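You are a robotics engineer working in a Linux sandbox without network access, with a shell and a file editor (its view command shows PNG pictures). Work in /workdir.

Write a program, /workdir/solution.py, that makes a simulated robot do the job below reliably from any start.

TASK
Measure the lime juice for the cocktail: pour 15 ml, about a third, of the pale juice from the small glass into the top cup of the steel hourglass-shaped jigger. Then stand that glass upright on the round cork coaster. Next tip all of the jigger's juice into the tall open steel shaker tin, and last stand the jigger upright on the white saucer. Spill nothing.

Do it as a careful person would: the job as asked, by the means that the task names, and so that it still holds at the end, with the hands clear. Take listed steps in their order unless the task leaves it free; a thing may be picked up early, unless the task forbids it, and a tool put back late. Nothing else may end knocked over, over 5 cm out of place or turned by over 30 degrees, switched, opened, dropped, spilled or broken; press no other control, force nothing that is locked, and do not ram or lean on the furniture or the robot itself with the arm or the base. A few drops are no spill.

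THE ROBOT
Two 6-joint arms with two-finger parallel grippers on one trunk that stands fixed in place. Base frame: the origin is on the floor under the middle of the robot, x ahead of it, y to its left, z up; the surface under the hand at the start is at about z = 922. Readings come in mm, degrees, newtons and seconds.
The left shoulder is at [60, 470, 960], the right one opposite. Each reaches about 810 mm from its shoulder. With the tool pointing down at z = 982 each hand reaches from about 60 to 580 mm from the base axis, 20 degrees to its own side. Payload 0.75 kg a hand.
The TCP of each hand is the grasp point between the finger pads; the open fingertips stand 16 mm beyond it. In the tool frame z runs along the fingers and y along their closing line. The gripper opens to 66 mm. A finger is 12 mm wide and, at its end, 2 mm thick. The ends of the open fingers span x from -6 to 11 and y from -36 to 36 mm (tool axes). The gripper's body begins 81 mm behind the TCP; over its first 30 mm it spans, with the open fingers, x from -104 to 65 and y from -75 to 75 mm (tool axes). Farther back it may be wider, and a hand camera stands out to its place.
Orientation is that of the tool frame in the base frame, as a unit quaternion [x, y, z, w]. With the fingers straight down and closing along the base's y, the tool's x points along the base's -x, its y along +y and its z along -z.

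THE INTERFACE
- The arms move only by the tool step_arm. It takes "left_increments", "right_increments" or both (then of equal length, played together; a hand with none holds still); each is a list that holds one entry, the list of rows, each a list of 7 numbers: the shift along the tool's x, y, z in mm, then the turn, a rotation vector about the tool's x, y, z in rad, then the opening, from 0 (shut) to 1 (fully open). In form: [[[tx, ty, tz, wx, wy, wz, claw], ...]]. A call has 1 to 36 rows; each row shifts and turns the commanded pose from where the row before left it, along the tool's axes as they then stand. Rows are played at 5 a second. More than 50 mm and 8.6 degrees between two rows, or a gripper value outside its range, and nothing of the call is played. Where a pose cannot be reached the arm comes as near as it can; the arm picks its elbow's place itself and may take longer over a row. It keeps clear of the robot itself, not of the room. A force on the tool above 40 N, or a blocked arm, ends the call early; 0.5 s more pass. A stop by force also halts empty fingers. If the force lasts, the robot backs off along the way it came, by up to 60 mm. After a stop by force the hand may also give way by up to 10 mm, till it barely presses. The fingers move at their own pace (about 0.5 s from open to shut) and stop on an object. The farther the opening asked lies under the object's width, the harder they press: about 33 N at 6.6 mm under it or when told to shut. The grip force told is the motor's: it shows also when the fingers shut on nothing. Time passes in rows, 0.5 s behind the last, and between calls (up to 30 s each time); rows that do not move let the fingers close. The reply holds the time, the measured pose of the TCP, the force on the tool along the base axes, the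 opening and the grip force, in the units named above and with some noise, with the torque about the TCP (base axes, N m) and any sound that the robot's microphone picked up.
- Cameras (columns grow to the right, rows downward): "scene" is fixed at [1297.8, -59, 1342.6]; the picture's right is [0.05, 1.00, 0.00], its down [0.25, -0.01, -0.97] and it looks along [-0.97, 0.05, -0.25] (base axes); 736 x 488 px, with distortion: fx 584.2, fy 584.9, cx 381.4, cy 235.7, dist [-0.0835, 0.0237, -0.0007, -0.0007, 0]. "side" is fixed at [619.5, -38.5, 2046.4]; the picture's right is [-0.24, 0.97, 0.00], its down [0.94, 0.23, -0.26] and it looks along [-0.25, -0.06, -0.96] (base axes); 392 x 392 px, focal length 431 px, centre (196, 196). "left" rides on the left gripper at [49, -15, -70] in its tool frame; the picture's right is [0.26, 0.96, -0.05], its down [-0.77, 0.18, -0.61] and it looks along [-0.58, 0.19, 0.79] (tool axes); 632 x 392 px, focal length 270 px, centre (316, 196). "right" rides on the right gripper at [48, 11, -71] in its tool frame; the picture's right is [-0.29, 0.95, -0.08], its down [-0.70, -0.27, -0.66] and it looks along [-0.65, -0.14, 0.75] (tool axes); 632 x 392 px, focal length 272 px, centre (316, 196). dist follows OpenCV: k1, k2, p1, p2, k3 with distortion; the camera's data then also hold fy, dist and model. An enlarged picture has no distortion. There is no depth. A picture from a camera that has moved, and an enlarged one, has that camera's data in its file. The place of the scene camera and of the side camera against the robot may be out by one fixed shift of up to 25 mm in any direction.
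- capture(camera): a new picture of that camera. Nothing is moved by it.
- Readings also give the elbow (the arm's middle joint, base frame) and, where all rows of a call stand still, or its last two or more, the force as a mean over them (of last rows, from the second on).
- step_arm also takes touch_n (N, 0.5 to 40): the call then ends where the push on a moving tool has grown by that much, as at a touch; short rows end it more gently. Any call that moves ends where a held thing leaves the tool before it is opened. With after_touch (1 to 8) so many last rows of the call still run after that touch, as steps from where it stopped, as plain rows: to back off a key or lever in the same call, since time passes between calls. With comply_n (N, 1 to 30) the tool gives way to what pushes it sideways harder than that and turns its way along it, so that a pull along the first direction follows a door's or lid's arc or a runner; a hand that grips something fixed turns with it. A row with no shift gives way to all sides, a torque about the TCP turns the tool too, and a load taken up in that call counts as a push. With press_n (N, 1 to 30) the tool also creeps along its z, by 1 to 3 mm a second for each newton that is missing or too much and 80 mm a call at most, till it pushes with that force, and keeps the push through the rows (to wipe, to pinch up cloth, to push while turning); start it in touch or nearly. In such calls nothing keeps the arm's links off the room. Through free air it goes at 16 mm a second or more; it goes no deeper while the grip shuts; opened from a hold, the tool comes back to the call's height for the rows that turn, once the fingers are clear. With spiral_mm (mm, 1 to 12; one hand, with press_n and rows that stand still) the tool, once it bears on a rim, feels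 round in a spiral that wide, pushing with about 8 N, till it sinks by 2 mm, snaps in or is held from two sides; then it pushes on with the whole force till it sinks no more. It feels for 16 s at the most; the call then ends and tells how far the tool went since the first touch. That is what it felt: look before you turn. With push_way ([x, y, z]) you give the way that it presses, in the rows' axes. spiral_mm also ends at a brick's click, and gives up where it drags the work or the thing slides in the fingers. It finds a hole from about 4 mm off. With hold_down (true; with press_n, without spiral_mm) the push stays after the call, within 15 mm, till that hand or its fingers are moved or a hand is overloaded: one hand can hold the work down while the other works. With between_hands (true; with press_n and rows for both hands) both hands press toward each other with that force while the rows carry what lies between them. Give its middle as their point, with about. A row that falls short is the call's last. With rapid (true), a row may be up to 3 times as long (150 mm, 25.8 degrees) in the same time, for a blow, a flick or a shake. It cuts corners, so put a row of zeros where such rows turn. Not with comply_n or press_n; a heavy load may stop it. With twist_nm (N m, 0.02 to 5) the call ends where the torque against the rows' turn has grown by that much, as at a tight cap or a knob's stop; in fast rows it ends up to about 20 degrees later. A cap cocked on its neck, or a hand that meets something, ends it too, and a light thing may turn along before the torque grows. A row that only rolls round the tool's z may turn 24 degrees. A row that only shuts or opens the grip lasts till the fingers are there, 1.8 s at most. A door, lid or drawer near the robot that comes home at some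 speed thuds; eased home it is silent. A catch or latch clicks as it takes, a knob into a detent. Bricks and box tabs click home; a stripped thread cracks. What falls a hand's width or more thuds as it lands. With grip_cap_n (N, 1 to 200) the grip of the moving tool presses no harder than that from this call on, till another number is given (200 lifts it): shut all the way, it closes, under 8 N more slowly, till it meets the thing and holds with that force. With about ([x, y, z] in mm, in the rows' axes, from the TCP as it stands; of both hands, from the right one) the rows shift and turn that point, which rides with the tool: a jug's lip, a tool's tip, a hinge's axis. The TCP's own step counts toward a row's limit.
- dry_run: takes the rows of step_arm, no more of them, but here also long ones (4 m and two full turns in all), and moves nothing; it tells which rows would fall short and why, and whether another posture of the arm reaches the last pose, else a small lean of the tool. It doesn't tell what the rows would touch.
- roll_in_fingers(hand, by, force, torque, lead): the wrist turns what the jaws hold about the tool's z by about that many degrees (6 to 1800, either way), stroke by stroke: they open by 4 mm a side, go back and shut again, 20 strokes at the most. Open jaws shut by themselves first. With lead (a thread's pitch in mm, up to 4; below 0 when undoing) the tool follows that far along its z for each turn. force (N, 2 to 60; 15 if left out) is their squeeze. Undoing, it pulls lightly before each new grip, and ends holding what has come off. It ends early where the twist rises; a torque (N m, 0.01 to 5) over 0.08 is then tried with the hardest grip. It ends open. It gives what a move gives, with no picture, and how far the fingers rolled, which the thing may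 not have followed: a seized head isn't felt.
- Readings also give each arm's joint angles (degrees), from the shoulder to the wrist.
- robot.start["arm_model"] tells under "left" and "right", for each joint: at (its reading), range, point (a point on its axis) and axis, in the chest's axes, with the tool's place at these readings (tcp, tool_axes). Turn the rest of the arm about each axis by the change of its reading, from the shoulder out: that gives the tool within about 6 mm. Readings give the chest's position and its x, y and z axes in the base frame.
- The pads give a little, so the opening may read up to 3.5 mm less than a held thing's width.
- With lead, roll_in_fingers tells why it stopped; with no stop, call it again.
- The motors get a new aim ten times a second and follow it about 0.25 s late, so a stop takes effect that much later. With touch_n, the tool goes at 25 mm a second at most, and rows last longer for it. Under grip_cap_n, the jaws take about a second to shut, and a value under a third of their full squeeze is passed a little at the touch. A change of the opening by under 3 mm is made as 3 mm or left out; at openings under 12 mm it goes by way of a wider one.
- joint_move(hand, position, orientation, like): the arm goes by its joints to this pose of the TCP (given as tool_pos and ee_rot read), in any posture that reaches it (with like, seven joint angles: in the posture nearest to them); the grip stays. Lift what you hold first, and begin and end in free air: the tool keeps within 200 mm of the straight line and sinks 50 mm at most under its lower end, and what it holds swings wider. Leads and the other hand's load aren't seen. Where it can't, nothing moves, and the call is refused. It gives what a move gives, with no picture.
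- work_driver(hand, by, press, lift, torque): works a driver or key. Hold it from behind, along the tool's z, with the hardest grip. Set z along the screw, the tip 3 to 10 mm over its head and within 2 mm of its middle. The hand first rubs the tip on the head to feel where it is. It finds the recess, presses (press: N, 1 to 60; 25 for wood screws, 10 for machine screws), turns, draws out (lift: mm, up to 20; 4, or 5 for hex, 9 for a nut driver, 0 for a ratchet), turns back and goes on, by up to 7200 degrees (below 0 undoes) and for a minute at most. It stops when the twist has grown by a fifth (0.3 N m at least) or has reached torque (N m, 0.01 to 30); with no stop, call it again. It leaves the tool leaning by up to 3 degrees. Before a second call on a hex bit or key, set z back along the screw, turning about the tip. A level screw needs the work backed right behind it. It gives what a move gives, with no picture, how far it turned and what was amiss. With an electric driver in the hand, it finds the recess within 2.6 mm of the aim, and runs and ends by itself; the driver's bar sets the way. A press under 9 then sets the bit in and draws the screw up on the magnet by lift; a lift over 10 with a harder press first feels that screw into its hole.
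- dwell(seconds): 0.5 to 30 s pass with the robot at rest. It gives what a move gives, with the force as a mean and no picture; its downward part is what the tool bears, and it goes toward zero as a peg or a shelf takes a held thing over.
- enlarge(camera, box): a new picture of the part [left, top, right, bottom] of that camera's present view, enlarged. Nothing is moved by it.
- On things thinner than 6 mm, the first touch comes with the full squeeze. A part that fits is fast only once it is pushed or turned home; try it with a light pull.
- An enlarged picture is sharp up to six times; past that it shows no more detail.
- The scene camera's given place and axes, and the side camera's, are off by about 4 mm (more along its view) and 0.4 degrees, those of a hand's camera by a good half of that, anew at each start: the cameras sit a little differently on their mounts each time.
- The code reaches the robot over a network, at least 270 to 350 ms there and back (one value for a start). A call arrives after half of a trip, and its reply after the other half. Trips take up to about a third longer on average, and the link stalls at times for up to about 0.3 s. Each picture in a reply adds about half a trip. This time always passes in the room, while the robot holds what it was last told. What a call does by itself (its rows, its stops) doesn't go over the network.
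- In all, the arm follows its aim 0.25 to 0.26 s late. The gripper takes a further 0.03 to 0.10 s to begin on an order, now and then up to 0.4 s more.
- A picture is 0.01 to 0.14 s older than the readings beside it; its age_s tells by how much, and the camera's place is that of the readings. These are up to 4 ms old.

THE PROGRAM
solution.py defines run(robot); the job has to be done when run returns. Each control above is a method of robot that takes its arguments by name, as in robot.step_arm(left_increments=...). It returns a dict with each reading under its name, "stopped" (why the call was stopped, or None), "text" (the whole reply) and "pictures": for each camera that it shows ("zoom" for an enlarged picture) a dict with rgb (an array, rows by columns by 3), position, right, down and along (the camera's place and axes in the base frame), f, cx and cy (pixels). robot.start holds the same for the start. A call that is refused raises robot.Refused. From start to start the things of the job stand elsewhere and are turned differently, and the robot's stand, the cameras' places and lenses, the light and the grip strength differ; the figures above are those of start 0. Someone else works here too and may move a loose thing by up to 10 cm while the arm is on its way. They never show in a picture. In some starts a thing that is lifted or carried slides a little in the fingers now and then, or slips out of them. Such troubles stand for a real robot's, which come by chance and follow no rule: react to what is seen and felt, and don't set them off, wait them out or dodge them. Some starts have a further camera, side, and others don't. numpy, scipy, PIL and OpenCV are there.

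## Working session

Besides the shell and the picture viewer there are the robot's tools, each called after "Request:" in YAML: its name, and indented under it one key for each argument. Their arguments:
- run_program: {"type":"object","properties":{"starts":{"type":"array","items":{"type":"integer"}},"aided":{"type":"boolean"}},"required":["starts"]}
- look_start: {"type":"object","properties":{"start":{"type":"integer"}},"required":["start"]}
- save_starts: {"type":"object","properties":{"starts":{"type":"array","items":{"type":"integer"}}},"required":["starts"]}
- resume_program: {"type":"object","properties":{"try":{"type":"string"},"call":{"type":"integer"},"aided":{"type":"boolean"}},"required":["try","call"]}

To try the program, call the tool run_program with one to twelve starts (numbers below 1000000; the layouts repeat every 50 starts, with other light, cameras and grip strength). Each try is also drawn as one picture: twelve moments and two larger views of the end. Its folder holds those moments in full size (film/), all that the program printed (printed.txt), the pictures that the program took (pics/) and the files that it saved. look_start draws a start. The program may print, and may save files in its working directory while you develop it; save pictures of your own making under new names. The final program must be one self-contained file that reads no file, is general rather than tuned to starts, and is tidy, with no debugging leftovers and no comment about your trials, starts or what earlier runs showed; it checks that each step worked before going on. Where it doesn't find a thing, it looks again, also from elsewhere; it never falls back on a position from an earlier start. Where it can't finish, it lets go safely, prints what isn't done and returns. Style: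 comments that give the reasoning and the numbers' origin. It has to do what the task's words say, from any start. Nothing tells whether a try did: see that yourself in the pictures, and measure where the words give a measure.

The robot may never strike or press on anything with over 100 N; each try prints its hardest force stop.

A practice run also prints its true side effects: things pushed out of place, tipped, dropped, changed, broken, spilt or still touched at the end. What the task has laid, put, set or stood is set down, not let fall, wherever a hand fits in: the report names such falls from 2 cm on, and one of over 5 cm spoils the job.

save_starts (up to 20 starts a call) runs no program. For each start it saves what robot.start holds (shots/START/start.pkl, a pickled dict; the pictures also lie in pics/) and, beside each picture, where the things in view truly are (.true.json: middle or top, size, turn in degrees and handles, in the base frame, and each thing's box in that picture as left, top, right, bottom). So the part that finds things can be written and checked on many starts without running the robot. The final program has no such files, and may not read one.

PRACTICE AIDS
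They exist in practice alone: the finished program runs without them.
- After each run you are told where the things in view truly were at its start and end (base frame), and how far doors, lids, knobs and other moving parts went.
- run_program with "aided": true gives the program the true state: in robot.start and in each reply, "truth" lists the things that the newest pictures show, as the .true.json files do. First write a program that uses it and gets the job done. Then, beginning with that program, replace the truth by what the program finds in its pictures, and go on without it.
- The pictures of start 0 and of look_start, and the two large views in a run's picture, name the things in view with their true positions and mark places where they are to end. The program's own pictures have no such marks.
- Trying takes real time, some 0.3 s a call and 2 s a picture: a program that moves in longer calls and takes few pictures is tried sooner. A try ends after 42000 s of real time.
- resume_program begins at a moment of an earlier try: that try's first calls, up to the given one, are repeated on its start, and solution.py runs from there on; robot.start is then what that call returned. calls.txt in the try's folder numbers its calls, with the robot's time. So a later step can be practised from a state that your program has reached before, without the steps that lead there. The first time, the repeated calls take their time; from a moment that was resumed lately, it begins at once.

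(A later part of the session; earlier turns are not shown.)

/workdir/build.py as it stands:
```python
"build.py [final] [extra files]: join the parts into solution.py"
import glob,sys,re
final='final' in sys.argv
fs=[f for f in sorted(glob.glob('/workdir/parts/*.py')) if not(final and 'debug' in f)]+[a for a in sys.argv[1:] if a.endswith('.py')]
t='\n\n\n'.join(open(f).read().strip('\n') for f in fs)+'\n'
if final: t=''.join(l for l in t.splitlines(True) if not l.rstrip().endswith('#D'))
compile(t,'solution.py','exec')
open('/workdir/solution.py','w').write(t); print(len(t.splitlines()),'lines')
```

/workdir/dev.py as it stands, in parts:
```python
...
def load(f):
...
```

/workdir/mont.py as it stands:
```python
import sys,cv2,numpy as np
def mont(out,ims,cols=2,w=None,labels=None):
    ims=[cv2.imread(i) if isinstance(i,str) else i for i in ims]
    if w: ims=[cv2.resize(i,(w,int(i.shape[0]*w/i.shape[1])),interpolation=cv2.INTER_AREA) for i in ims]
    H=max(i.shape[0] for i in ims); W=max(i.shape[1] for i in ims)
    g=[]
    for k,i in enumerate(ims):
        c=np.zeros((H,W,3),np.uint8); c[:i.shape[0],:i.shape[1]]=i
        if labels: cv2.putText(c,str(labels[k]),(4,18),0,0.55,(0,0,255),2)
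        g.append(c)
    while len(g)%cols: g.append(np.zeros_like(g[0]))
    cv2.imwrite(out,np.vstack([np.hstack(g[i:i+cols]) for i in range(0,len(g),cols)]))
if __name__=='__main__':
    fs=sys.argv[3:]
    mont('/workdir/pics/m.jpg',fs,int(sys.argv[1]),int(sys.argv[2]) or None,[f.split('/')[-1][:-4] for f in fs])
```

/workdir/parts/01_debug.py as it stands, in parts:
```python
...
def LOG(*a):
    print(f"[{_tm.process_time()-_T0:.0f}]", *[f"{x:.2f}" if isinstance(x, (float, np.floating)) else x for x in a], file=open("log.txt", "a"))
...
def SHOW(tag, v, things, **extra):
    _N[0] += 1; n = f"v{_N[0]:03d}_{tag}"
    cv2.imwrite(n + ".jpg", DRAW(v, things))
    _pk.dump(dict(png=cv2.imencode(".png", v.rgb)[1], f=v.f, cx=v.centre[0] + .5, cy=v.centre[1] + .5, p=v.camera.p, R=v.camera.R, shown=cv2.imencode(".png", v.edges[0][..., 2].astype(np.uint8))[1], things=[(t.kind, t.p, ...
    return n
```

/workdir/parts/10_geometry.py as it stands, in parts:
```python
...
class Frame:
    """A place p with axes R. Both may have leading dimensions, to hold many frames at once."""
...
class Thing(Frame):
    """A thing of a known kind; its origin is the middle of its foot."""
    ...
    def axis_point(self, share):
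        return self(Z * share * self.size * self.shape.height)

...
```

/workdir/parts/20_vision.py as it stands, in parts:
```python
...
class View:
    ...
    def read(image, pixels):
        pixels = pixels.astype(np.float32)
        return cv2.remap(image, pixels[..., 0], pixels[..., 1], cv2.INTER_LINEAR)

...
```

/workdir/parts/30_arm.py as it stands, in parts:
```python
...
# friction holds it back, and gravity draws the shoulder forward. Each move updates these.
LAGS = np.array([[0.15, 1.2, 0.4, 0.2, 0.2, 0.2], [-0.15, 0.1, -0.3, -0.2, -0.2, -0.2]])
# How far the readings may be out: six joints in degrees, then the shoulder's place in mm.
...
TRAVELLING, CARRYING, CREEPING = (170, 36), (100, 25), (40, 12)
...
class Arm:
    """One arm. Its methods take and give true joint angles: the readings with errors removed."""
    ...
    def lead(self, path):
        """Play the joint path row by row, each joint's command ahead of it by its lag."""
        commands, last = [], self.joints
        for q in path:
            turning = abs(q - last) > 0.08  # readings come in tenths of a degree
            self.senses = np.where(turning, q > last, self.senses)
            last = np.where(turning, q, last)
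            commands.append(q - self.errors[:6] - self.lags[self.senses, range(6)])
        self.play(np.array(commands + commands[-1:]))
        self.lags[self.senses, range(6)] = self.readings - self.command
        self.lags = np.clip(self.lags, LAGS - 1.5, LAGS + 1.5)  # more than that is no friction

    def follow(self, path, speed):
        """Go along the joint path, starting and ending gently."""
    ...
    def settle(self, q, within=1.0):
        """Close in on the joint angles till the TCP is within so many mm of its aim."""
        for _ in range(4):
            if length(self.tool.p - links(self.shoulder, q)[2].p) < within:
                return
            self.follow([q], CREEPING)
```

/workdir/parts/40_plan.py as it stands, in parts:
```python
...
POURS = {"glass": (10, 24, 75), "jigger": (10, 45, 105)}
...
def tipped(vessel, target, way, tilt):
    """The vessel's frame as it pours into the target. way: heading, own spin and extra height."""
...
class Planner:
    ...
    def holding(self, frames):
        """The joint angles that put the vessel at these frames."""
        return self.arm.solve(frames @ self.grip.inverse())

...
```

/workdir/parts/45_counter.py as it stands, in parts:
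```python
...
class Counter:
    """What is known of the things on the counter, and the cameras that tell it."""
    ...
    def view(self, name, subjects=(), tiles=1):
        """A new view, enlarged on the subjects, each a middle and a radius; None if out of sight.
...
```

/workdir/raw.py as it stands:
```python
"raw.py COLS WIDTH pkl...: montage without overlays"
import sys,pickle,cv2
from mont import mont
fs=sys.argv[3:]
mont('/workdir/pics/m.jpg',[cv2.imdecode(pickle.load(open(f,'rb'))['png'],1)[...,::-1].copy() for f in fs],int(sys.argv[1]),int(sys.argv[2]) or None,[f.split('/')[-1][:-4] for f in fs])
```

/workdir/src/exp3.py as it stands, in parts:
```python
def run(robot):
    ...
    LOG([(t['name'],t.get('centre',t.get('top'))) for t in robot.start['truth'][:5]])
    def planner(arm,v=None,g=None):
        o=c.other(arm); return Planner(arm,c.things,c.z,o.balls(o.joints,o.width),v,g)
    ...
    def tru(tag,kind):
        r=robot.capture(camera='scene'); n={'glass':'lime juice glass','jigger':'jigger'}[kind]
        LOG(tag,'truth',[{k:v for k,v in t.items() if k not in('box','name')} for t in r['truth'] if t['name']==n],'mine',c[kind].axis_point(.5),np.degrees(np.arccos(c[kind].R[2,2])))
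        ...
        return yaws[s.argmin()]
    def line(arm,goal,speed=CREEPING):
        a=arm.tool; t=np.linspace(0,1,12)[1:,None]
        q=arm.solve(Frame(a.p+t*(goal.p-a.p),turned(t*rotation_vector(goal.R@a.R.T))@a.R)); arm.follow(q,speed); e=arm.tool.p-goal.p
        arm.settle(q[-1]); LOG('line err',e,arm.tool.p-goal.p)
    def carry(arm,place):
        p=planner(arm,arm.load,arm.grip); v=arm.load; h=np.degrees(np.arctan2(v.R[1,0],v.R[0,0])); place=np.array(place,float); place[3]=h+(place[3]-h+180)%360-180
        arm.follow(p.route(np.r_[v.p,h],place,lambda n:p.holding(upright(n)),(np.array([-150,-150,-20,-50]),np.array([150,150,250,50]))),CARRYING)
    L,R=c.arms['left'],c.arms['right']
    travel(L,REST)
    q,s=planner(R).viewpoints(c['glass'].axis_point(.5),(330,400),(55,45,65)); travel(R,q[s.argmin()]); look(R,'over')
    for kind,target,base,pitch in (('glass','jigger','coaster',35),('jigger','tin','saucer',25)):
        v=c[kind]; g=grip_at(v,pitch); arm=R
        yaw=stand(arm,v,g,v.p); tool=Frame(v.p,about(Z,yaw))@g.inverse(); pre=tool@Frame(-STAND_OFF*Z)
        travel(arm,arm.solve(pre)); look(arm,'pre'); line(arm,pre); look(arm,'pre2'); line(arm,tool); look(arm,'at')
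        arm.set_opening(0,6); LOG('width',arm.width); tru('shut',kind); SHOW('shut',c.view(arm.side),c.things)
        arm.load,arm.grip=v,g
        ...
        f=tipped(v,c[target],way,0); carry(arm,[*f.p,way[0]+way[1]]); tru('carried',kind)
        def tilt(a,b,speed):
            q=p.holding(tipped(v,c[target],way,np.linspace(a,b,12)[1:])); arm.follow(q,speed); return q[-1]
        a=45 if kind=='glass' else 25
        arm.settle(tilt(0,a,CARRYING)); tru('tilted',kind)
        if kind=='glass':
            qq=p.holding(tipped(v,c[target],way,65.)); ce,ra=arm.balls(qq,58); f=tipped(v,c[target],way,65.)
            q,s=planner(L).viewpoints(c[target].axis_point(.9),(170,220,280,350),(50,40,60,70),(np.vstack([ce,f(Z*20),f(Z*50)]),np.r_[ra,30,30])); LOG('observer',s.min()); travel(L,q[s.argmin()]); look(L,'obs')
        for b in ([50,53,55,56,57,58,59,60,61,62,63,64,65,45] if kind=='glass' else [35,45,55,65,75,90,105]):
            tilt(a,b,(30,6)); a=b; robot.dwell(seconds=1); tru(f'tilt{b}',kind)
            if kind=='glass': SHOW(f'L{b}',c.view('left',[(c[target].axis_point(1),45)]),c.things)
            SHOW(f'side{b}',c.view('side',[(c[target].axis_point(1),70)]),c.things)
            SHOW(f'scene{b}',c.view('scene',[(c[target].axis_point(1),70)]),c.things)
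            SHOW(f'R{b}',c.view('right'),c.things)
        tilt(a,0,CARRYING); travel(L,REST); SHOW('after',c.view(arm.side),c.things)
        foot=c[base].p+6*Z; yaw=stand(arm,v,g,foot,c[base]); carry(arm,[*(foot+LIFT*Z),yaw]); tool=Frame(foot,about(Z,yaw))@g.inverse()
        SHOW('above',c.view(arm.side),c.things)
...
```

View /workdir/pics/m.jpg

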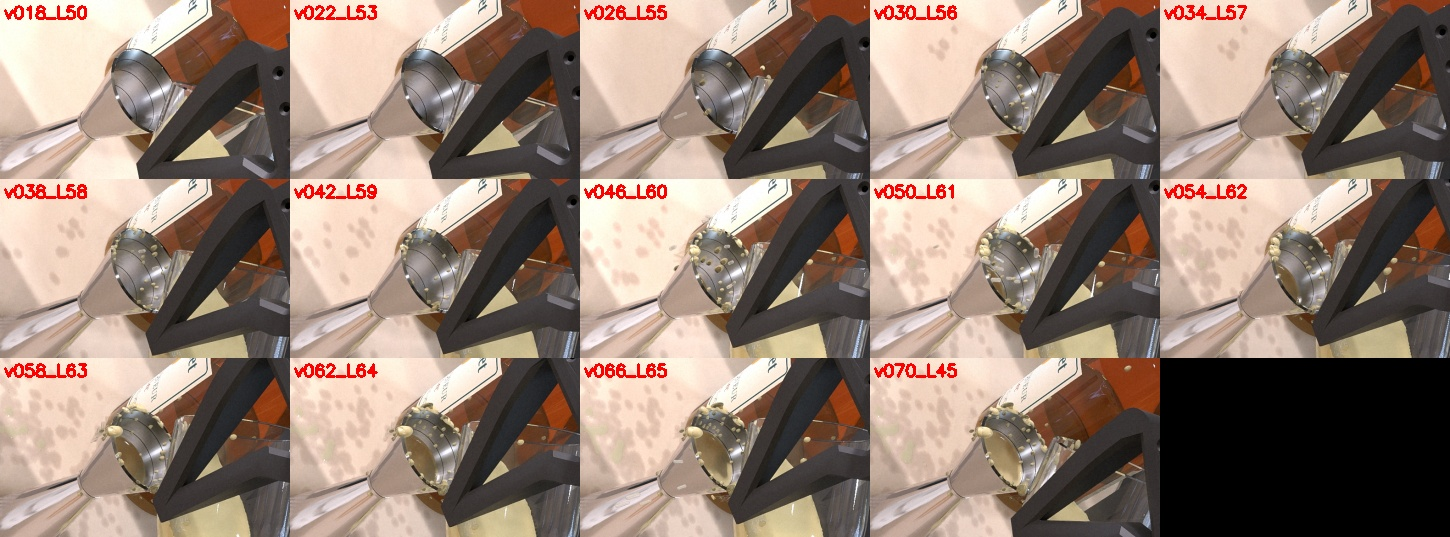

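```bash
cd /workdir && R=runs/010_start23; python3 raw.py 3 500 $R/v0[0-7]*_{side,scene,R}{55,60,64}.pkl 2>&1 | tail -1; ls $R | grep -E "_(side|scene|R)(55|60|64).pkl"; cp pics/m.jpg pics/m2.jpg; python3 raw.py 2 700 $R/v0*_L{55,60,61,65}.pkl
```

```text
v027_side55.pkl
v028_scene55.pkl
v029_R55.pkl
v047_side60.pkl
v048_scene60.pkl
v049_R60.pkl
v063_side64.pkl
v064_scene64.pkl
v065_R64.pkl
v088_side55.pkl
v089_scene55.pkl
v090_R55.pkl
```

View /workdir/pics/m2.jpg

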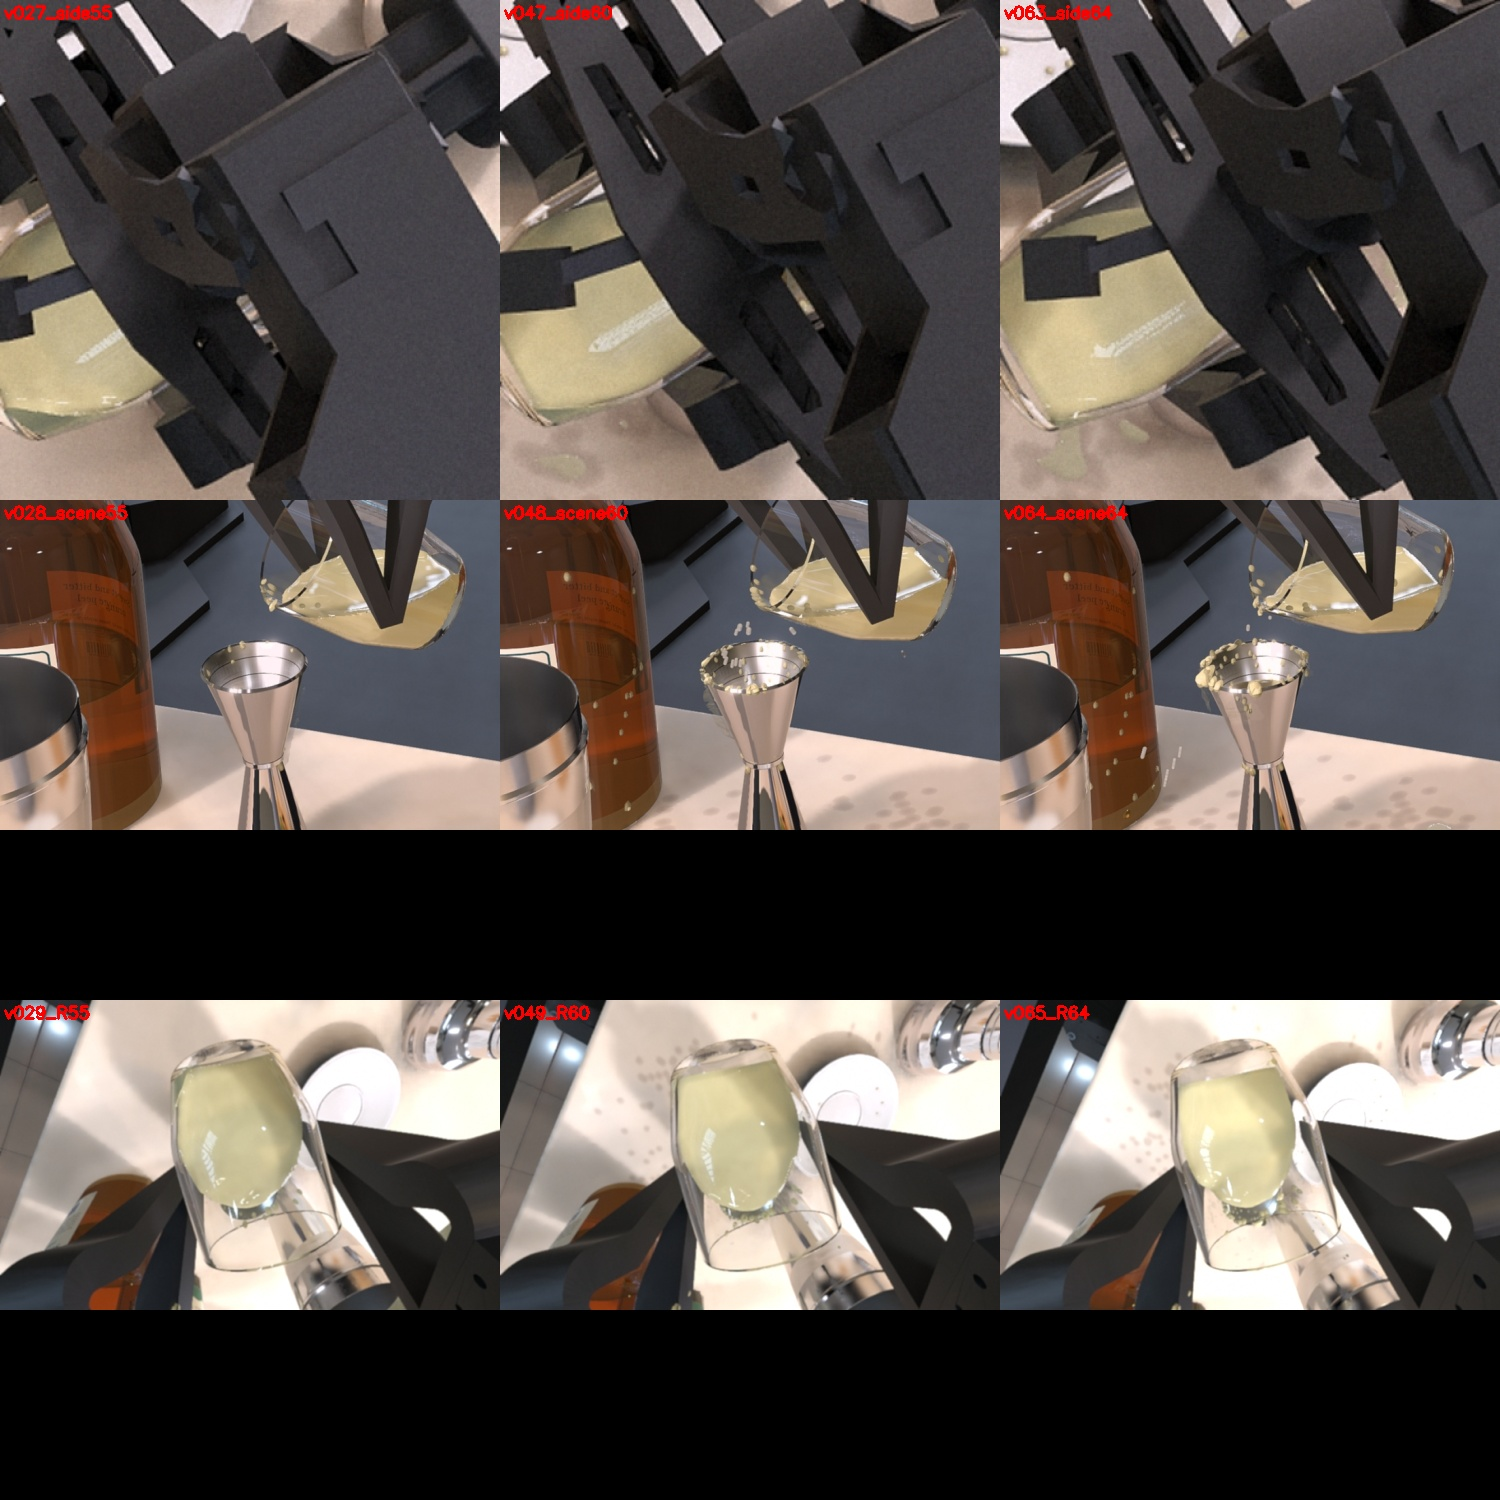

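View /workdir/pics/m.jpg

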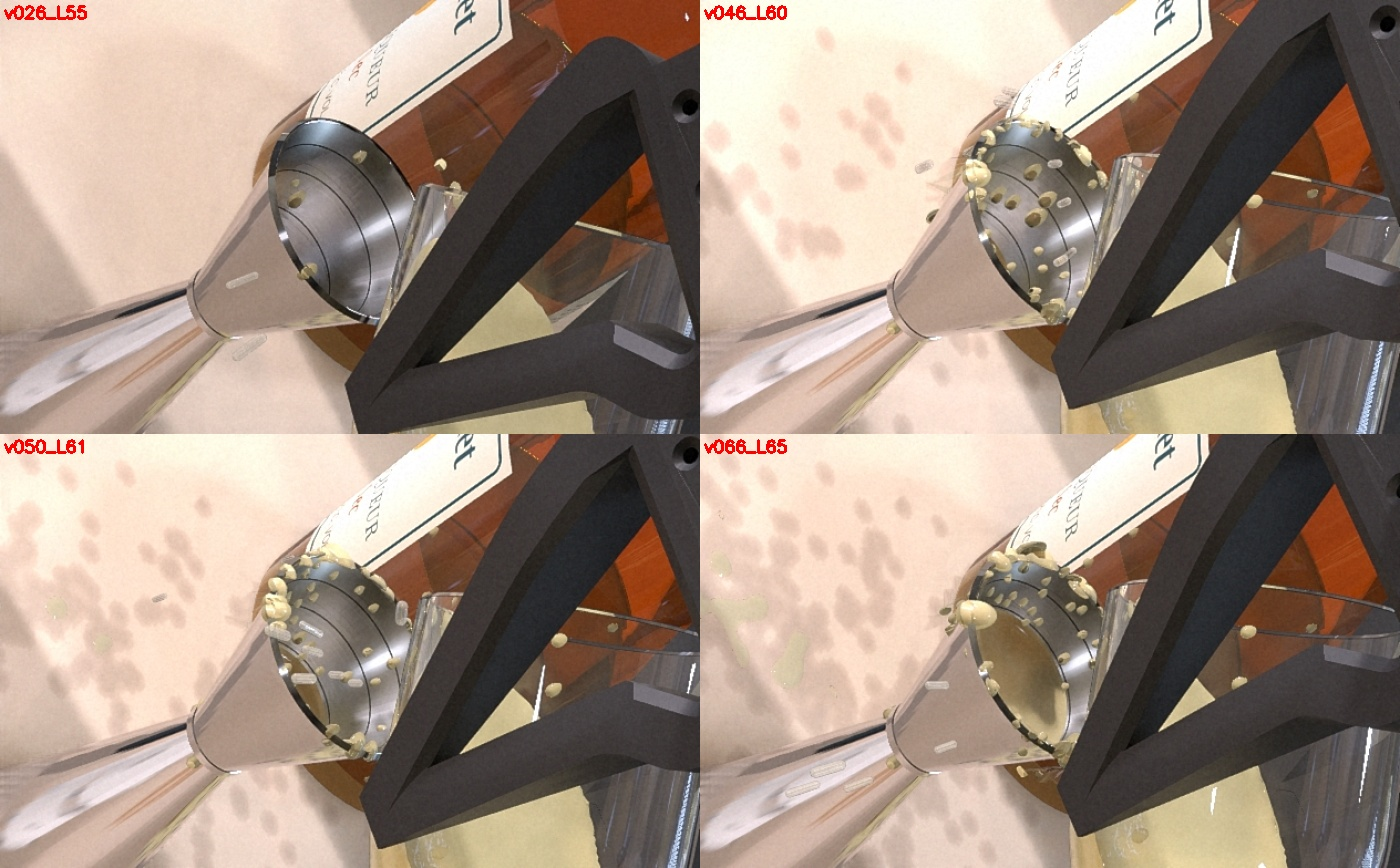

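```bash
cd /workdir && cat >> parts/01_debug.py <<'EOF'
def CHECKPOINT(c, tag):
    fr = lambda f: None if f is None else (f.p, f.R)
    st = dict(things=[(t.kind, t.p, t.R, t.size, t.level) for t in c.things], z=c.z, fixed={k: fr(v) for k, v in c.fixed.items()},
              arms={k: dict(errors=a.errors, sightings=[(s[0], fr(s[1]), *s[2:]) for s in a.sightings], lags=a.lags, senses=a.senses, command=a.command, opening=a.opening, mount=fr(a.mount), grip=fr(a.grip), load=a.load.kind if a.load else None) for k, a in c.arms.items()})
    _pk.dump(st, open(f"ck_{tag}.pkl", "wb")); LOG("CHECKPOINT", tag, c.robot.dwell(seconds=0.51)["time"])
def RESTORE(robot, blob):
    import base64
    st, pics = _pk.loads(base64.b64decode(blob)); c = Counter.__new__(Counter); c.robot = robot
    c.pictures = {k: dict(p, rgb=np.zeros(p["rgb"], np.uint8)) for k, p in pics.items()}; c.z = st["z"]; c.things = []
    for k, p, R, s, l in st["things"]:
        t = Thing(k, p, R); t.size = s; t.level = l; c.things.append(t)
    c.fixed = {k: Frame(*v) for k, v in st["fixed"].items()}; c.arms = {}
    robot.start["pictures"] = c.pictures
    for k, d in st["arms"].items():
        a = c.arms[k] = Arm(robot, k); a.__dict__.update(d)
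        a.mount = Frame(*d["mount"]); a.grip = d["grip"] and Frame(*d["grip"]); a.load = d["load"] and c[d["load"]]
        a.sightings = [(s[0], Frame(*s[1]), *s[2:]) for s in d["sightings"]]
    return c
EOF
cat > blob.py <<'EOF'
"blob.py RUN TAG: write src/blob.py and tell the call to resume from"
import sys,pickle,base64,re
run,tag=sys.argv[1:]; d=f'/workdir/runs/{run}'
st=pickle.load(open(f'{d}/ck_{tag}.pkl','rb')); s=int(run.split('start')[1])
pics=st.get('pics') or {k:dict(p,rgb=p['rgb'].shape) for k,p in pickle.load(open(f'/workdir/shots/{s}/start.pkl','rb'))['pictures'].items()}
open('/workdir/src/blob.py','w').write('BLOB='+repr(base64.b64encode(pickle.dumps((st,pics)))))
print([l for l in open(d+'/log.txt') if 'CHECKPOINT '+tag in l]); print([l for l in open(d+'/calls.txt') if '0.51' in l and 'dwell' in l])
EOF
sed -i 's/    st = dict(things=/    st = dict(pics={k: dict(p, rgb=p["rgb"].shape) for k, p in c.pictures.items()}, things=/' parts/01_debug.py
head -3 runs/010_start23/calls.txt | cut -c1-200; grep -n dwell runs/010_start23/calls.txt | head -2; grep ' r ' runs/010_start23/moves.txt | cut -c1-190 | sed 's/  */ /g' | sed -n '8,62p'
```

```text
1 2.4 s step_arm
2 4.9 s step_arm
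3 5.2 s enlarge
59:59 141.0 s dwell
66:66 147.8 s dwell
t88 r n5 tcp [ 244.1 -75.6 1022.3] q [ 83. 32. 67. -49. 106. 115.] lag [ 0. 2.5 -0.1 0. 0.1 -0.1] F [1.3, 24.6, 2.0] w 66.0 0.0 
t90 r n5 tcp [ 244.6 -76.2 1024.1] q [ 83. 31. 67. -49. 106. 115.] lag [ 0. 2.7 0.4 0.1 -0.1 0. ] F [0.7, 7.4, -6.0] w 66.0 0.2 
t92 r n5 tcp [ 244.9 -76.5 1026.7] q [ 83. 31. 67. -49. 106. 115.] lag [-0. 2.5 0.7 0.2 -0.2 -0.1] F [1.2, 1.5, -7.1] w 66.0 0.2 
t97 r n15 tcp [ 299. -117.9 979.4] q [ 76. 27. 83. -50. 93. 120.] lag [ 0.1 2.4 -0.3 0.2 0.2 -0.4] F [4.1, 20.1, -1.3] w 66.0 0.0 
t99 r n5 tcp [ 300.4 -119. 976.5] q [ 76. 28. 84. -50. 93. 120.] lag [-0.1 0.3 -0.1 0.2 0.1 -0.3] F [-0.1, -3.2, 3.1] w 66.0 0.1 
t100 r n5 tcp [ 299.8 -117.7 978.9] q [ 76. 28. 83. -50. 93. 120.] lag [-0.3 2.5 0.3 0.2 -0.1 -0. ] F [1.0, -1.9, -8.7] w 66.0 0.0 
t102 r n5 tcp [ 298.8 -117.4 980.3] q [ 76. 27. 83. -50. 93. 120.] lag [-0.1 2.4 -0.4 0.3 0.2 0.1] F [4.9, 19.4, -1.3] w 66.0 0.0 
t104 r n5 tcp [ 299. -118.9 977.2] q [ 76. 28. 84. -50. 93. 120.] lag [ 0.1 0.3 -0.2 0.1 0.3 0.1] F [1.2, 5.2, 4.8] w 66.0 0.1 
t107 r n6 tcp [ 298.2 -120.2 975.3] q [ 76. 28. 84. -50. 93. 120.] lag [ 0. 0.3 -0.2 0.1 0.3 -0.1] F [-0.9, -3.6, 4.6] w 56.0 30.6 
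t111 r n10 tcp [ 299.3 -118.3 1018.8] q [ 76. 25. 79. -51. 98. 114.] lag [ 0. 2.9 0.3 0.5 -0. -0.1] F [0.0, -0.2, -10.6] w 56.0 30.6 
t113 r n5 tcp [ 299.9 -118.2 1023.7] q [ 76. 25. 78. -51. 98. 114.] lag [ 0. 2.8 -0. 0.4 0.2 -0.6] F [2.0, 11.3, -5.3] w 56.0 30.8 
t118 r n12 tcp [ 367.8 -57.5 1048.1] q [ 71. 38. 52. -55. 97. 96.] lag [ 0.1 3.3 -0.6 0.4 0.5 0. ] F [8.6, 29.9, 2.5] w 56.0 31.2 
t122 r n14 tcp [ 375.9 -65.6 1074.9] q [ 56. 29. 47. -12. 92. 89.] lag [ 0.1 3.3 -0.3 -0. 0.9 0. ] F [4.9, 8.6, -3.6] w 56.0 30.9 
t124 r n5 tcp [ 376.6 -65.3 1074.8] q [ 56. 29. 47. -12. 91. 89.] lag [-0. 3.1 -0.4 -0.2 0.6 0. ] F [7.4, 10.7, -0.7] w 56.0 31.2 
t125 r n5 tcp [ 374.8 -65.5 1074.4] q [ 56. 29. 47. -12. 92. 89.] lag [-0.2 3. 0. -0.1 0.3 0. ] F [9.1, 13.7, 1.6] w 56.0 30.3 
t127 r n5 tcp [ 374.8 -64.5 1077.7] q [ 57. 29. 47. -12. 92. 89.] lag [-0.1 3.1 -0.4 0.3 0.6 0.2] F [-2.5, -4.6, -11.7] w 56.0 30.3 
t129 r n5 tcp [ 375.4 -64.2 1076.3] q [ 57. 29. 47. -12. 91. 89.] lag [ 0.1 3. -0.4 0.2 0.4 0.3] F [17.5, 25.7, 10.4] w 56.0 30.9 
t139 r n9 tcp [ 376.9 -66.9 1077.4] q [54. 28. 47. -7. 91. 88.] lag [ 0.1 3.1 -0.3 -0.3 0.6 0.2] F [11.8, 17.5, 3.3] w 56.0 30.6 
t146 r n7 tcp [ 377.4 -67.5 1078.8] q [53. 28. 48. -4. 91. 88.] lag [ 0.2 3. -0. -0.5 0.5 0.4] F [-0.9, 0.1, -10.0] w 56.0 30.7 
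t153 r n7 tcp [ 378.3 -68. 1081.5] q [52. 27. 48. -1. 90. 87.] lag [ 0.2 2.9 -0.2 -0.3 0.3 0.3] F [18.9, 24.7, 11.4] w 56.0 30.6 
t160 r n6 tcp [ 379.4 -69.1 1081.6] q [51. 27. 48. -0. 90. 87.] lag [ 0.1 2.9 0. -0.2 0.4 0.3] F [6.9, 9.8, 0.0] w 56.0 30.6 
t166 r n6 tcp [ 380.3 -69. 1082.1] q [51. 27. 48. 0. 90. 87.] lag [ 0.2 3. -0. -0.6 0.3 0.5] F [10.7, 13.0, 0.9] w 56.0 30.3 
t173 r n6 tcp [ 379.6 -68.1 1084.3] q [51. 27. 47. 2. 90. 87.] lag [ 0.3 3. -0.3 -0.6 0.2 0.5] F [18.4, 23.6, 10.8] w 56.0 31.0 
t180 r n6 tcp [ 379.2 -70.8 1082.8] q [50. 27. 48. 3. 90. 86.] lag [ 0.3 2.8 0. -0.5 0.4 0.2] F [0.2, 1.6, -8.3] w 56.0 30.5 
t187 r n6 tcp [ 382. -70.6 1084.4] q [49. 27. 48. 4. 90. 86.] lag [ 0.1 2.8 0.2 -0.5 -0.1 0.2] F [19.2, 24.9, 11.2] w 56.0 30.7 
t194 r n6 tcp [ 380.4 -71.1 1085. ] q [49. 27. 48. 6. 90. 86.] lag [-0. 2.8 0.2 -0.1 0.1 0.2] F [2.1, 3.1, -5.4] w 56.0 30.5 
t200 r n6 tcp [ 381.5 -71. 1087.5] q [49. 27. 48. 6. 90. 86.] lag [ 0.1 2.7 -0. -0.4 0.1 0.3] F [4.9, 6.3, -3.0] w 55.8 29.7 
t207 r n6 tcp [ 382.3 -71.6 1088.2] q [48. 27. 48. 7. 90. 85.] lag [-0. 2.8 -0.3 -0.4 0.1 0.1] F [6.3, 9.4, -1.0] w 55.8 30.4 
t214 r n6 tcp [ 380.6 -72.6 1085.2] q [48. 26. 49. 8. 90. 85.] lag [ 0.1 2.6 0.3 -0.4 -0.1 0.3] F [19.3, 21.4, 10.7] w 55.8 30.5 
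t221 r n6 tcp [ 382. -73.6 1083.9] q [47. 27. 49. 9. 90. 85.] lag [ 0.1 0.4 0.7 -0.6 -0.1 0. ] F [-15.9, -16.5, -12.5] w 55.8 30.5 
t230 r n21 tcp [ 377.1 -66. 1081.1] q [ 56. 28. 47. -12. 92. 89.] lag [-0.4 0.4 0.4 0.3 -0.2 -0.3] F [4.7, 4.6, 7.0] w 55.8 31.0 
t239 r n14 tcp [ 367. -56.8 1048.9] q [ 71. 38. 52. -55. 97. 96.] lag [-0.1 0.9 -0.3 0.2 0.2 -0.2] F [2.4, 6.8, 4.2] w 55.8 30.8 
t250 r n18 tcp [ 345.7 99.3 1028.5] q [ 71. 32. 66. -44. 39. 56.] lag [ 0. 0.7 0.4 0.1 0.7 -0.2] F [-7.3, -20.8, -4.1] w 55.8 30.2 
t253 r n9 tcp [345.7 103.1 994.7] q [ 71. 33. 70. -50. 34. 63.] lag [-0.2 0.7 -0.3 0.2 0.2 0.1] F [-0.1, 2.6, 3.2] w 55.8 30.1 
t255 r n5 tcp [345.7 102.1 992.6] q [ 71. 33. 70. -50. 34. 63.] lag [-0.3 0.8 -0.3 0.4 -0. -0.4] F [-1.7, -7.8, 1.4] w 55.8 30.0 
t257 r n5 tcp [345.1 100.9 992. ] q [ 72. 33. 70. -50. 35. 63.] lag [-0.2 2.7 -0.2 0.4 0.5 -0.4] F [1.0, 0.4, -4.9] w 55.8 30.1 
t259 r n5 tcp [345.3 101.4 992.3] q [ 72. 33. 70. -50. 35. 63.] lag [-0.1 2.8 -0.1 -0.2 0.4 0.1] F [5.1, 14.9, -2.4] w 55.8 30.3 
t261 r n5 tcp [345.2 101.8 992.9] q [ 72. 33. 70. -50. 35. 63.] lag [ 0. 2.7 0.5 -0.1 0.4 -0. ] F [-1.5, -5.8, -7.9] w 55.8 30.4 
t263 r n3 tcp [345.4 101.8 993.4] q [ 72. 33. 70. -50. 35. 63.] lag [ 0.1 2.6 0.3 0.3 0.8 -0.2] F [-1.8, -6.3, -6.5] w 55.8 30.0 
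t265 r n3 tcp [346.1 103.7 995.5] q [ 71. 33. 70. -51. 34. 64.] lag [ 0. 2.4 0. -0.1 0.3 0.1] F [4.2, 16.6, -1.4] w 55.8 30.1 
t267 r n3 tcp [346.4 104. 994.9] q [ 71. 33. 70. -51. 34. 64.] lag [-0. 2.3 -0.3 0.4 0.4 -0.4] F [5.2, 17.6, -0.1] w 55.8 30.5 
t269 r n3 tcp [346.6 103.8 993.8] q [ 71. 33. 71. -52. 33. 66.] lag [-0. 2.1 -0.1 -0.1 0.3 0.1] F [4.9, 16.1, 1.0] w 55.8 30.7 
t271 r n3 tcp [346.9 103.9 993.4] q [ 71. 33. 71. -52. 33. 66.] lag [-0.1 2. -0.2 0.2 0.3 -0.2] F [3.8, 14.9, 1.1] w 55.8 30.7 
t273 r n3 tcp [346.9 103.8 992.9] q [ 71. 33. 71. -53. 33. 67.] lag [-0.1 1.8 -0.3 0.1 0.4 -0.1] F [4.4, 12.1, 2.0] w 55.8 30.3 
t275 r n3 tcp [347.1 103.9 991.8] q [ 71. 33. 71. -53. 33. 67.] lag [-0.1 1.6 -0.3 0.1 0.4 -0.2] F [2.7, 11.6, 2.6] w 55.8 29.9 
t277 r n3 tcp [346.5 104.9 992. ] q [ 71. 33. 71. -53. 32. 67.] lag [-0.1 1.8 0.3 0. 0.1 0.1] F [-3.1, -10.5, -5.0] w 55.8 30.5 
t279 r n5 tcp [346.7 105. 992.2] q [ 71. 33. 71. -53. 32. 67.] lag [-0.1 1.8 0.3 -0.1 0. 0. ] F [-0.3, -2.3, -2.2] w 65.8 0.1 
t283 r n15 tcp [ 291.5 62.7 1040.2] q [ 76. 19. 85. -56. 36. 72.] lag [-0.2 2.8 -0.3 -0.6 0.1 0.6] F [5.5, 18.9, -1.9] w 65.8 0.1 
t285 r n5 tcp [ 291.1 60.2 1038.2] q [ 76. 19. 85. -55. 36. 72.] lag [-0.2 2.6 -0. -0.1 -0.1 0.2] F [4.7, 15.8, -2.1] w 65.8 0.0 
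t290 r n14 tcp [ 342.9 -63.7 1043.9] q [ 76. 37. 60. -63. 98. 102.] lag [ 0.1 0.5 0.5 0.3 -0.1 -0.1] F [-5.7, -22.5, -3.7] w 65.8 0.0 
t293 r n5 tcp [ 346. -62.8 1044.5] q [ 75. 37. 60. -64. 98. 103.] lag [-0.1 0.7 -0.7 0.5 -0. -0.3] F [1.0, 3.7, 4.4] w 65.8 0.0 
t294 r n5 tcp [ 345. -63.5 1042.9] q [ 76. 37. 61. -64. 98. 103.] lag [-0.2 2.8 -0.8 0.4 0.1 -0.2] F [7.1, 22.0, 0.5] w 65.8 0.1 
t299 r n15 tcp [ 410.6 -100.9 1006.2] q [ 67. 36. 71. -66. 87. 107.] lag [ 0.1 2.9 -0.7 0.3 0.4 -0.2] F [7.8, 22.1, -0.8] w 65.8 0.1 
t301 r n5 tcp [ 412. -103.6 1004.1] q [ 67. 35. 72. -66. 87. 107.] lag [ 0. 2.7 0. 0.3 -0.1 -0.1] F [7.7, 22.8, -1.8] w 65.8 0.1 
t303 r n5 tcp [ 412.6 -101.4 1008.5] q [ 67. 35. 71. -66. 87. 107.] lag [-0.2 2.7 0.4 0.1 -0.1 0.1] F [0.8, -2.3, -7.9] w 65.8 0.1 
```

```bash
cd /workdir && python3 - <<'EOF'
s=open('src/exp3.py').read()
a=s.index("    def planner(arm"); b=s.index("    L,R=c.arms")
helpers=s[a:b]
open('src/helpers.txt','w').write(helpers)
s=s.replace("        for b in ([50,53","        CHECKPOINT(c,'pour'); return\n        for b in ([50,53")
open('src/exp4.py','w').write(s)
t=open('parts/30_arm.py').read()
t=t.replace("LAGS = np.array([[0.15, 1.2, 0.4, 0.2, 0.2, 0.2], [-0.15, 0.1, -0.3, -0.2, -0.2, -0.2]])","LAGS = np.array([[0.12, 2.2, 0.4, 0.25, 0.3, 0.2], [-0.15, 0.4, -0.35, -0.25, -0.1, -0.25]])").replace("LAGS - 1.5, LAGS + 1.5","LAGS - 2, LAGS + 2")
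open('parts/30_arm.py','w').write(t)
t=open('blob.py').read()
t=t[:t.index("print([l")]+'''t=float([l for l in open(d+'/log.txt') if 'CHECKPOINT '+tag in l][-1].split()[-1])
print([l for l in open(d+'/calls.txt') if abs(float(l.split()[1])-t)<.6 and 'dwell' in l])
'''
open('blob.py','w').write(t)
EOF
python3 build.py src/exp4.py
```

```text
1087 lines
```

Request:
run_program:
  starts: [23]
  aided: true

```text
start 23: the program ran to its end; ended at 129 s after 53 calls; force stops 0; side effects: lime glass tipped; lime glass is still touched; picture: runs/011_start23/film.png
truly, at the start (base frame, mm): lime juice glass middle [313.0, -108.0, 965.0], turned 48.0 degrees; jigger middle [425.0, -93.0, 990.0], turned -36.0 degrees; coaster top [358.0, 109.0, 935.0], turned 122.0 degrees; shaker tin middle [561.0, -136.0, 1012.0], turned -158.0 degrees; salt saucer top [544.0, 4.0, 936.0], turned 78.0 degrees; garnish board middle [328.0, 452.0, 952.0], turned 101.0 degrees; egg middle [380.0, 445.0, 965.0], turned -41.0 degrees; terracotta dish middle [454.0, 419.0, 965.0], turned 99.0 degrees; mezcal bottle middle [513.0, -371.0, 1104.0], turned 145.0 degrees; bottle pourer middle [513.0, -371.0, 1302.0], turned 145.0 degrees; lime wheel middle [426.0, 579.0, 947.0], turned 124.0 degrees; orange liqueur bottle middle [379.0, -233.0, 1038.0], turned 82.0 degrees; cutting board middle [492.0, 494.0, 937.0], turned 100.0 degrees; ice cube middle [358.0, -727.0, 1018.0], turned 119.0 degrees; lime wheel middle [483.0, 588.0, 947.0], turned 99.0 degrees; martini glass middle [466.0, 260.0, 1012.0], turned 23.0 degrees
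truly, at the end (base frame, mm): lime juice glass middle [382.0, -53.0, 1079.0], turned 52.0 degrees; jigger middle [425.0, -93.0, 990.0], turned -36.0 degrees; coaster top [358.0, 109.0, 935.0], turned 122.0 degrees; shaker tin middle [561.0, -136.0, 1012.0], turned -158.0 degrees; salt saucer top [544.0, 4.0, 936.0], turned 78.0 degrees; orange liqueur bottle middle [379.0, -233.0, 1038.0], turned 82.0 degrees; saucer middle [544.0, 4.0, 939.0], turned 78.0 degrees; shaker cap middle [581.0, 147.0, 1015.0], turned 98.0 degrees; coaster middle [358.0, 109.0, 932.0], turned 122.0 degrees; martini glass middle [466.0, 260.0, 1012.0], turned 23.0 degrees; shaker strainer top middle [581.0, 146.0, 967.0], turned 100.0 degrees; bottle cap middle [326.0, 233.0, 941.0], turned 130.0 degrees; martini glass middle [607.0, 316.0, 1012.0], turned -60.0 degrees; mezcal bottle middle [513.0, -371.0, 1104.0], turned 145.0 degrees; terracotta dish middle [454.0, 419.0, 965.0], turned 99.0 degrees; bottle pourer middle [513.0, -371.0, 1302.0], turned 145.0 degrees
```

```bash
cd /workdir; python3 blob.py 011_start23 pour; tail -5 runs/011_start23/log.txt | cut -c1-250
cat > mkexp.py <<'EOF'
import sys,subprocess
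body=sys.stdin.read()
open('/workdir/src/expr.py','w').write("def run(robot):\n    c=RESTORE(robot,BLOB); L,R=c.arms['left'],c.arms['right']\n"+open('/workdir/src/helpers.txt').read()+''.join('    '+l for l in body.splitlines(True)))
subprocess.run(['python3','build.py','src/blob.py','src/expr.py'])
EOF
cat > src/pourexp.txt <<'EOF'
arm=R; v=c['glass']; J=c['jigger']; p=planner(arm,v,arm.grip); way=np.array([-45,15,0.])
def tilt(a,b,speed):
    q=p.holding(tipped(v,J,way,np.linspace(a,b,12)[1:])); arm.follow(q,speed); return q[-1]
def pics(b):
    SHOW(f'L{b}',c.view('left',[(J.axis_point(1),45)]),c.things); SHOW(f'scene{b}',c.view('scene',[(J.axis_point(1),50)]),c.things)
EOF
(cat src/pourexp.txt; cat <<'EOF'
tilt(45,49,(30,6)); pics(49)
q=p.holding(tipped(v,J,way,np.array([54,59,62.]))); arm.lead(q); pics(62); pics('62b'); robot.dwell(seconds=2); pics('62c'); tru('62','glass')
tilt(62,45,CARRYING); pics(45)
EOF
) | python3 mkexp.py
```

```text
['53 128.9 s dwell\n']
[36] carried truth [{'centre': [380.0, -48.0, 1038.0], 'size': [59.0, 58.0, 72.0], 'yaw': 55.0, 'tilt': 0, 'foot_top_z': [1002.0, 1074.0]}] mine [ 367.8  -58.2 1038.1] 0.14
[36] tilted truth [{'centre': [382.0, -53.0, 1079.0], 'size': [59.0, 58.0, 72.0], 'yaw': 52.0, 'tilt': 45, 'foot_top_z': [1030.0, 1128.0]}] mine [ 369.3  -61.1 1074. ] 45.23
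[36] observer 3.12
[36] calibrate left [-0.5 -0.1 -0.1  0.6  4.  -1.8  2.4 -5.   3.8] misfit [0.5 0.6 0.6 0.2]
[36] CHECKPOINT pour 128.90
1060 lines
```

Request:
resume_program:
  try: "011_start23"
  call: 53
  aided: true

```text
start 23: the program ran to its end; ended at 145 s after 15 calls; force stops 0; side effects: lime glass tipped; lime glass is still touched; picture: runs/012_start23/film.png
truly, at the start (base frame, mm): lime juice glass middle [313.0, -108.0, 965.0], turned 48.0 degrees; jigger middle [425.0, -93.0, 990.0], turned -36.0 degrees; coaster top [358.0, 109.0, 935.0], turned 122.0 degrees; shaker tin middle [561.0, -136.0, 1012.0], turned -158.0 degrees; salt saucer top [544.0, 4.0, 936.0], turned 78.0 degrees; garnish board middle [328.0, 452.0, 952.0], turned 101.0 degrees; egg middle [380.0, 445.0, 965.0], turned -41.0 degrees; terracotta dish middle [454.0, 419.0, 965.0], turned 99.0 degrees; mezcal bottle middle [513.0, -371.0, 1104.0], turned 145.0 degrees; bottle pourer middle [513.0, -371.0, 1302.0], turned 145.0 degrees; lime wheel middle [426.0, 579.0, 947.0], turned 124.0 degrees; orange liqueur bottle middle [379.0, -233.0, 1038.0], turned 82.0 degrees; cutting board middle [492.0, 494.0, 937.0], turned 100.0 degrees; ice cube middle [358.0, -727.0, 1018.0], turned 119.0 degrees; lime wheel middle [483.0, 588.0, 947.0], turned 99.0 degrees; martini glass middle [466.0, 260.0, 1012.0], turned 23.0 degrees
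truly, at the end (base frame, mm): lime juice glass middle [383.0, -53.0, 1079.0], turned 52.0 degrees; jigger middle [425.0, -93.0, 990.0], turned -36.0 degrees; coaster top [358.0, 109.0, 935.0], turned 122.0 degrees; shaker tin middle [561.0, -136.0, 1012.0], turned -158.0 degrees; salt saucer top [544.0, 4.0, 936.0], turned 78.0 degrees; orange liqueur bottle middle [379.0, -233.0, 1038.0], turned 82.0 degrees; saucer middle [544.0, 4.0, 939.0], turned 78.0 degrees; shaker cap middle [581.0, 147.0, 1015.0], turned 98.0 degrees; coaster middle [358.0, 109.0, 932.0], turned 122.0 degrees; martini glass middle [466.0, 260.0, 1012.0], turned 23.0 degrees; shaker strainer top middle [581.0, 146.0, 967.0], turned 100.0 degrees; bottle cap middle [326.0, 233.0, 941.0], turned 130.0 degrees; martini glass middle [607.0, 316.0, 1012.0], turned -60.0 degrees; mezcal bottle middle [513.0, -371.0, 1104.0], turned 145.0 degrees; terracotta dish middle [454.0, 419.0, 965.0], turned 99.0 degrees; bottle pourer middle [513.0, -371.0, 1302.0], turned 145.0 degrees
```

```bash
cd /workdir; R=$(ls -d runs/* | tail -1); cat $R/log.txt | cut -c1-250; python3 raw.py 5 310 $R/v*_L*.pkl $R/v*_scene*.pkl
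```

```text
[1] 62 truth [{'centre': [391.0, -58.0, 1088.0], 'size': [59.0, 58.0, 72.0], 'yaw': 49.0, 'tilt': 62, 'foot_top_z': [1041.0, 1134.0]}] mine [ 376.7  -65.4 1081.8] 61.93
```

View /workdir/pics/m.jpg

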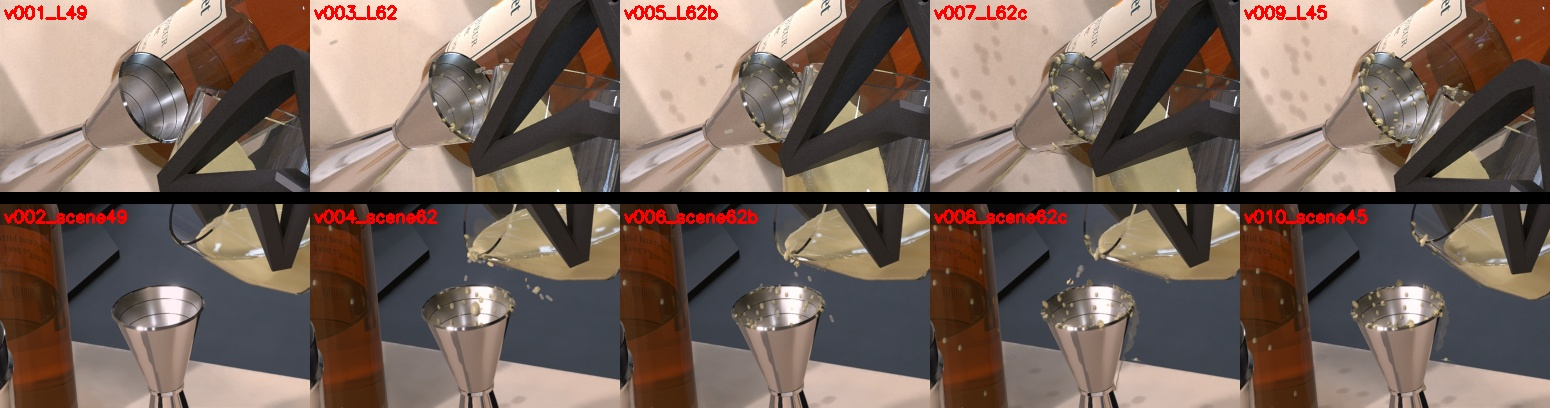

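```bash
cd /workdir && (cat src/pourexp.txt; cat <<'EOF'
POURS['glass']=(1,14,75)
arm.settle(tilt(45,49,(30,6))); pics(49); a=49
for b in (58,62,64,66):
    tilt(a,b,(30,6)); a=b; robot.dwell(seconds=3); pics(b); tru(b,'glass')
tilt(a,45,CARRYING)
EOF
) | python3 mkexp.py
```

```text
1062 lines
```

Request:
resume_program:
  try: "011_start23"
  call: 53
  aided: true

```text
start 23: the program ran to its end; ended at 170 s after 25 calls; force stops 0; side effects: lime glass tipped; lime glass is still touched; something was spilt; picture: runs/013_start23/film.png
truly, at the start (base frame, mm): lime juice glass middle [313.0, -108.0, 965.0], turned 48.0 degrees; jigger middle [425.0, -93.0, 990.0], turned -36.0 degrees; coaster top [358.0, 109.0, 935.0], turned 122.0 degrees; shaker tin middle [561.0, -136.0, 1012.0], turned -158.0 degrees; salt saucer top [544.0, 4.0, 936.0], turned 78.0 degrees; garnish board middle [328.0, 452.0, 952.0], turned 101.0 degrees; egg middle [380.0, 445.0, 965.0], turned -41.0 degrees; terracotta dish middle [454.0, 419.0, 965.0], turned 99.0 degrees; mezcal bottle middle [513.0, -371.0, 1104.0], turned 145.0 degrees; bottle pourer middle [513.0, -371.0, 1302.0], turned 145.0 degrees; lime wheel middle [426.0, 579.0, 947.0], turned 124.0 degrees; orange liqueur bottle middle [379.0, -233.0, 1038.0], turned 82.0 degrees; cutting board middle [492.0, 494.0, 937.0], turned 100.0 degrees; ice cube middle [358.0, -727.0, 1018.0], turned 119.0 degrees; lime wheel middle [483.0, 588.0, 947.0], turned 99.0 degrees; martini glass middle [466.0, 260.0, 1012.0], turned 23.0 degrees
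truly, at the end (base frame, mm): lime juice glass middle [383.0, -53.0, 1064.0], turned 52.0 degrees; jigger middle [425.0, -93.0, 990.0], turned -36.0 degrees; coaster top [358.0, 109.0, 935.0], turned 122.0 degrees; shaker tin middle [561.0, -136.0, 1012.0], turned -158.0 degrees; salt saucer top [544.0, 4.0, 936.0], turned 78.0 degrees; orange liqueur bottle middle [379.0, -233.0, 1038.0], turned 82.0 degrees; saucer middle [544.0, 4.0, 939.0], turned 78.0 degrees; coaster middle [358.0, 109.0, 932.0], turned 122.0 degrees; shaker cap middle [581.0, 147.0, 1015.0], turned 98.0 degrees; martini glass middle [466.0, 260.0, 1012.0], turned 23.0 degrees; shaker strainer top middle [581.0, 146.0, 967.0], turned 100.0 degrees; bottle cap middle [326.0, 233.0, 941.0], turned 130.0 degrees; martini glass middle [607.0, 316.0, 1012.0], turned -60.0 degrees; mezcal bottle middle [513.0, -371.0, 1104.0], turned 145.0 degrees; terracotta dish middle [454.0, 419.0, 965.0], turned 99.0 degrees; bottle pourer middle [513.0, -371.0, 1302.0], turned 145.0 degrees
```

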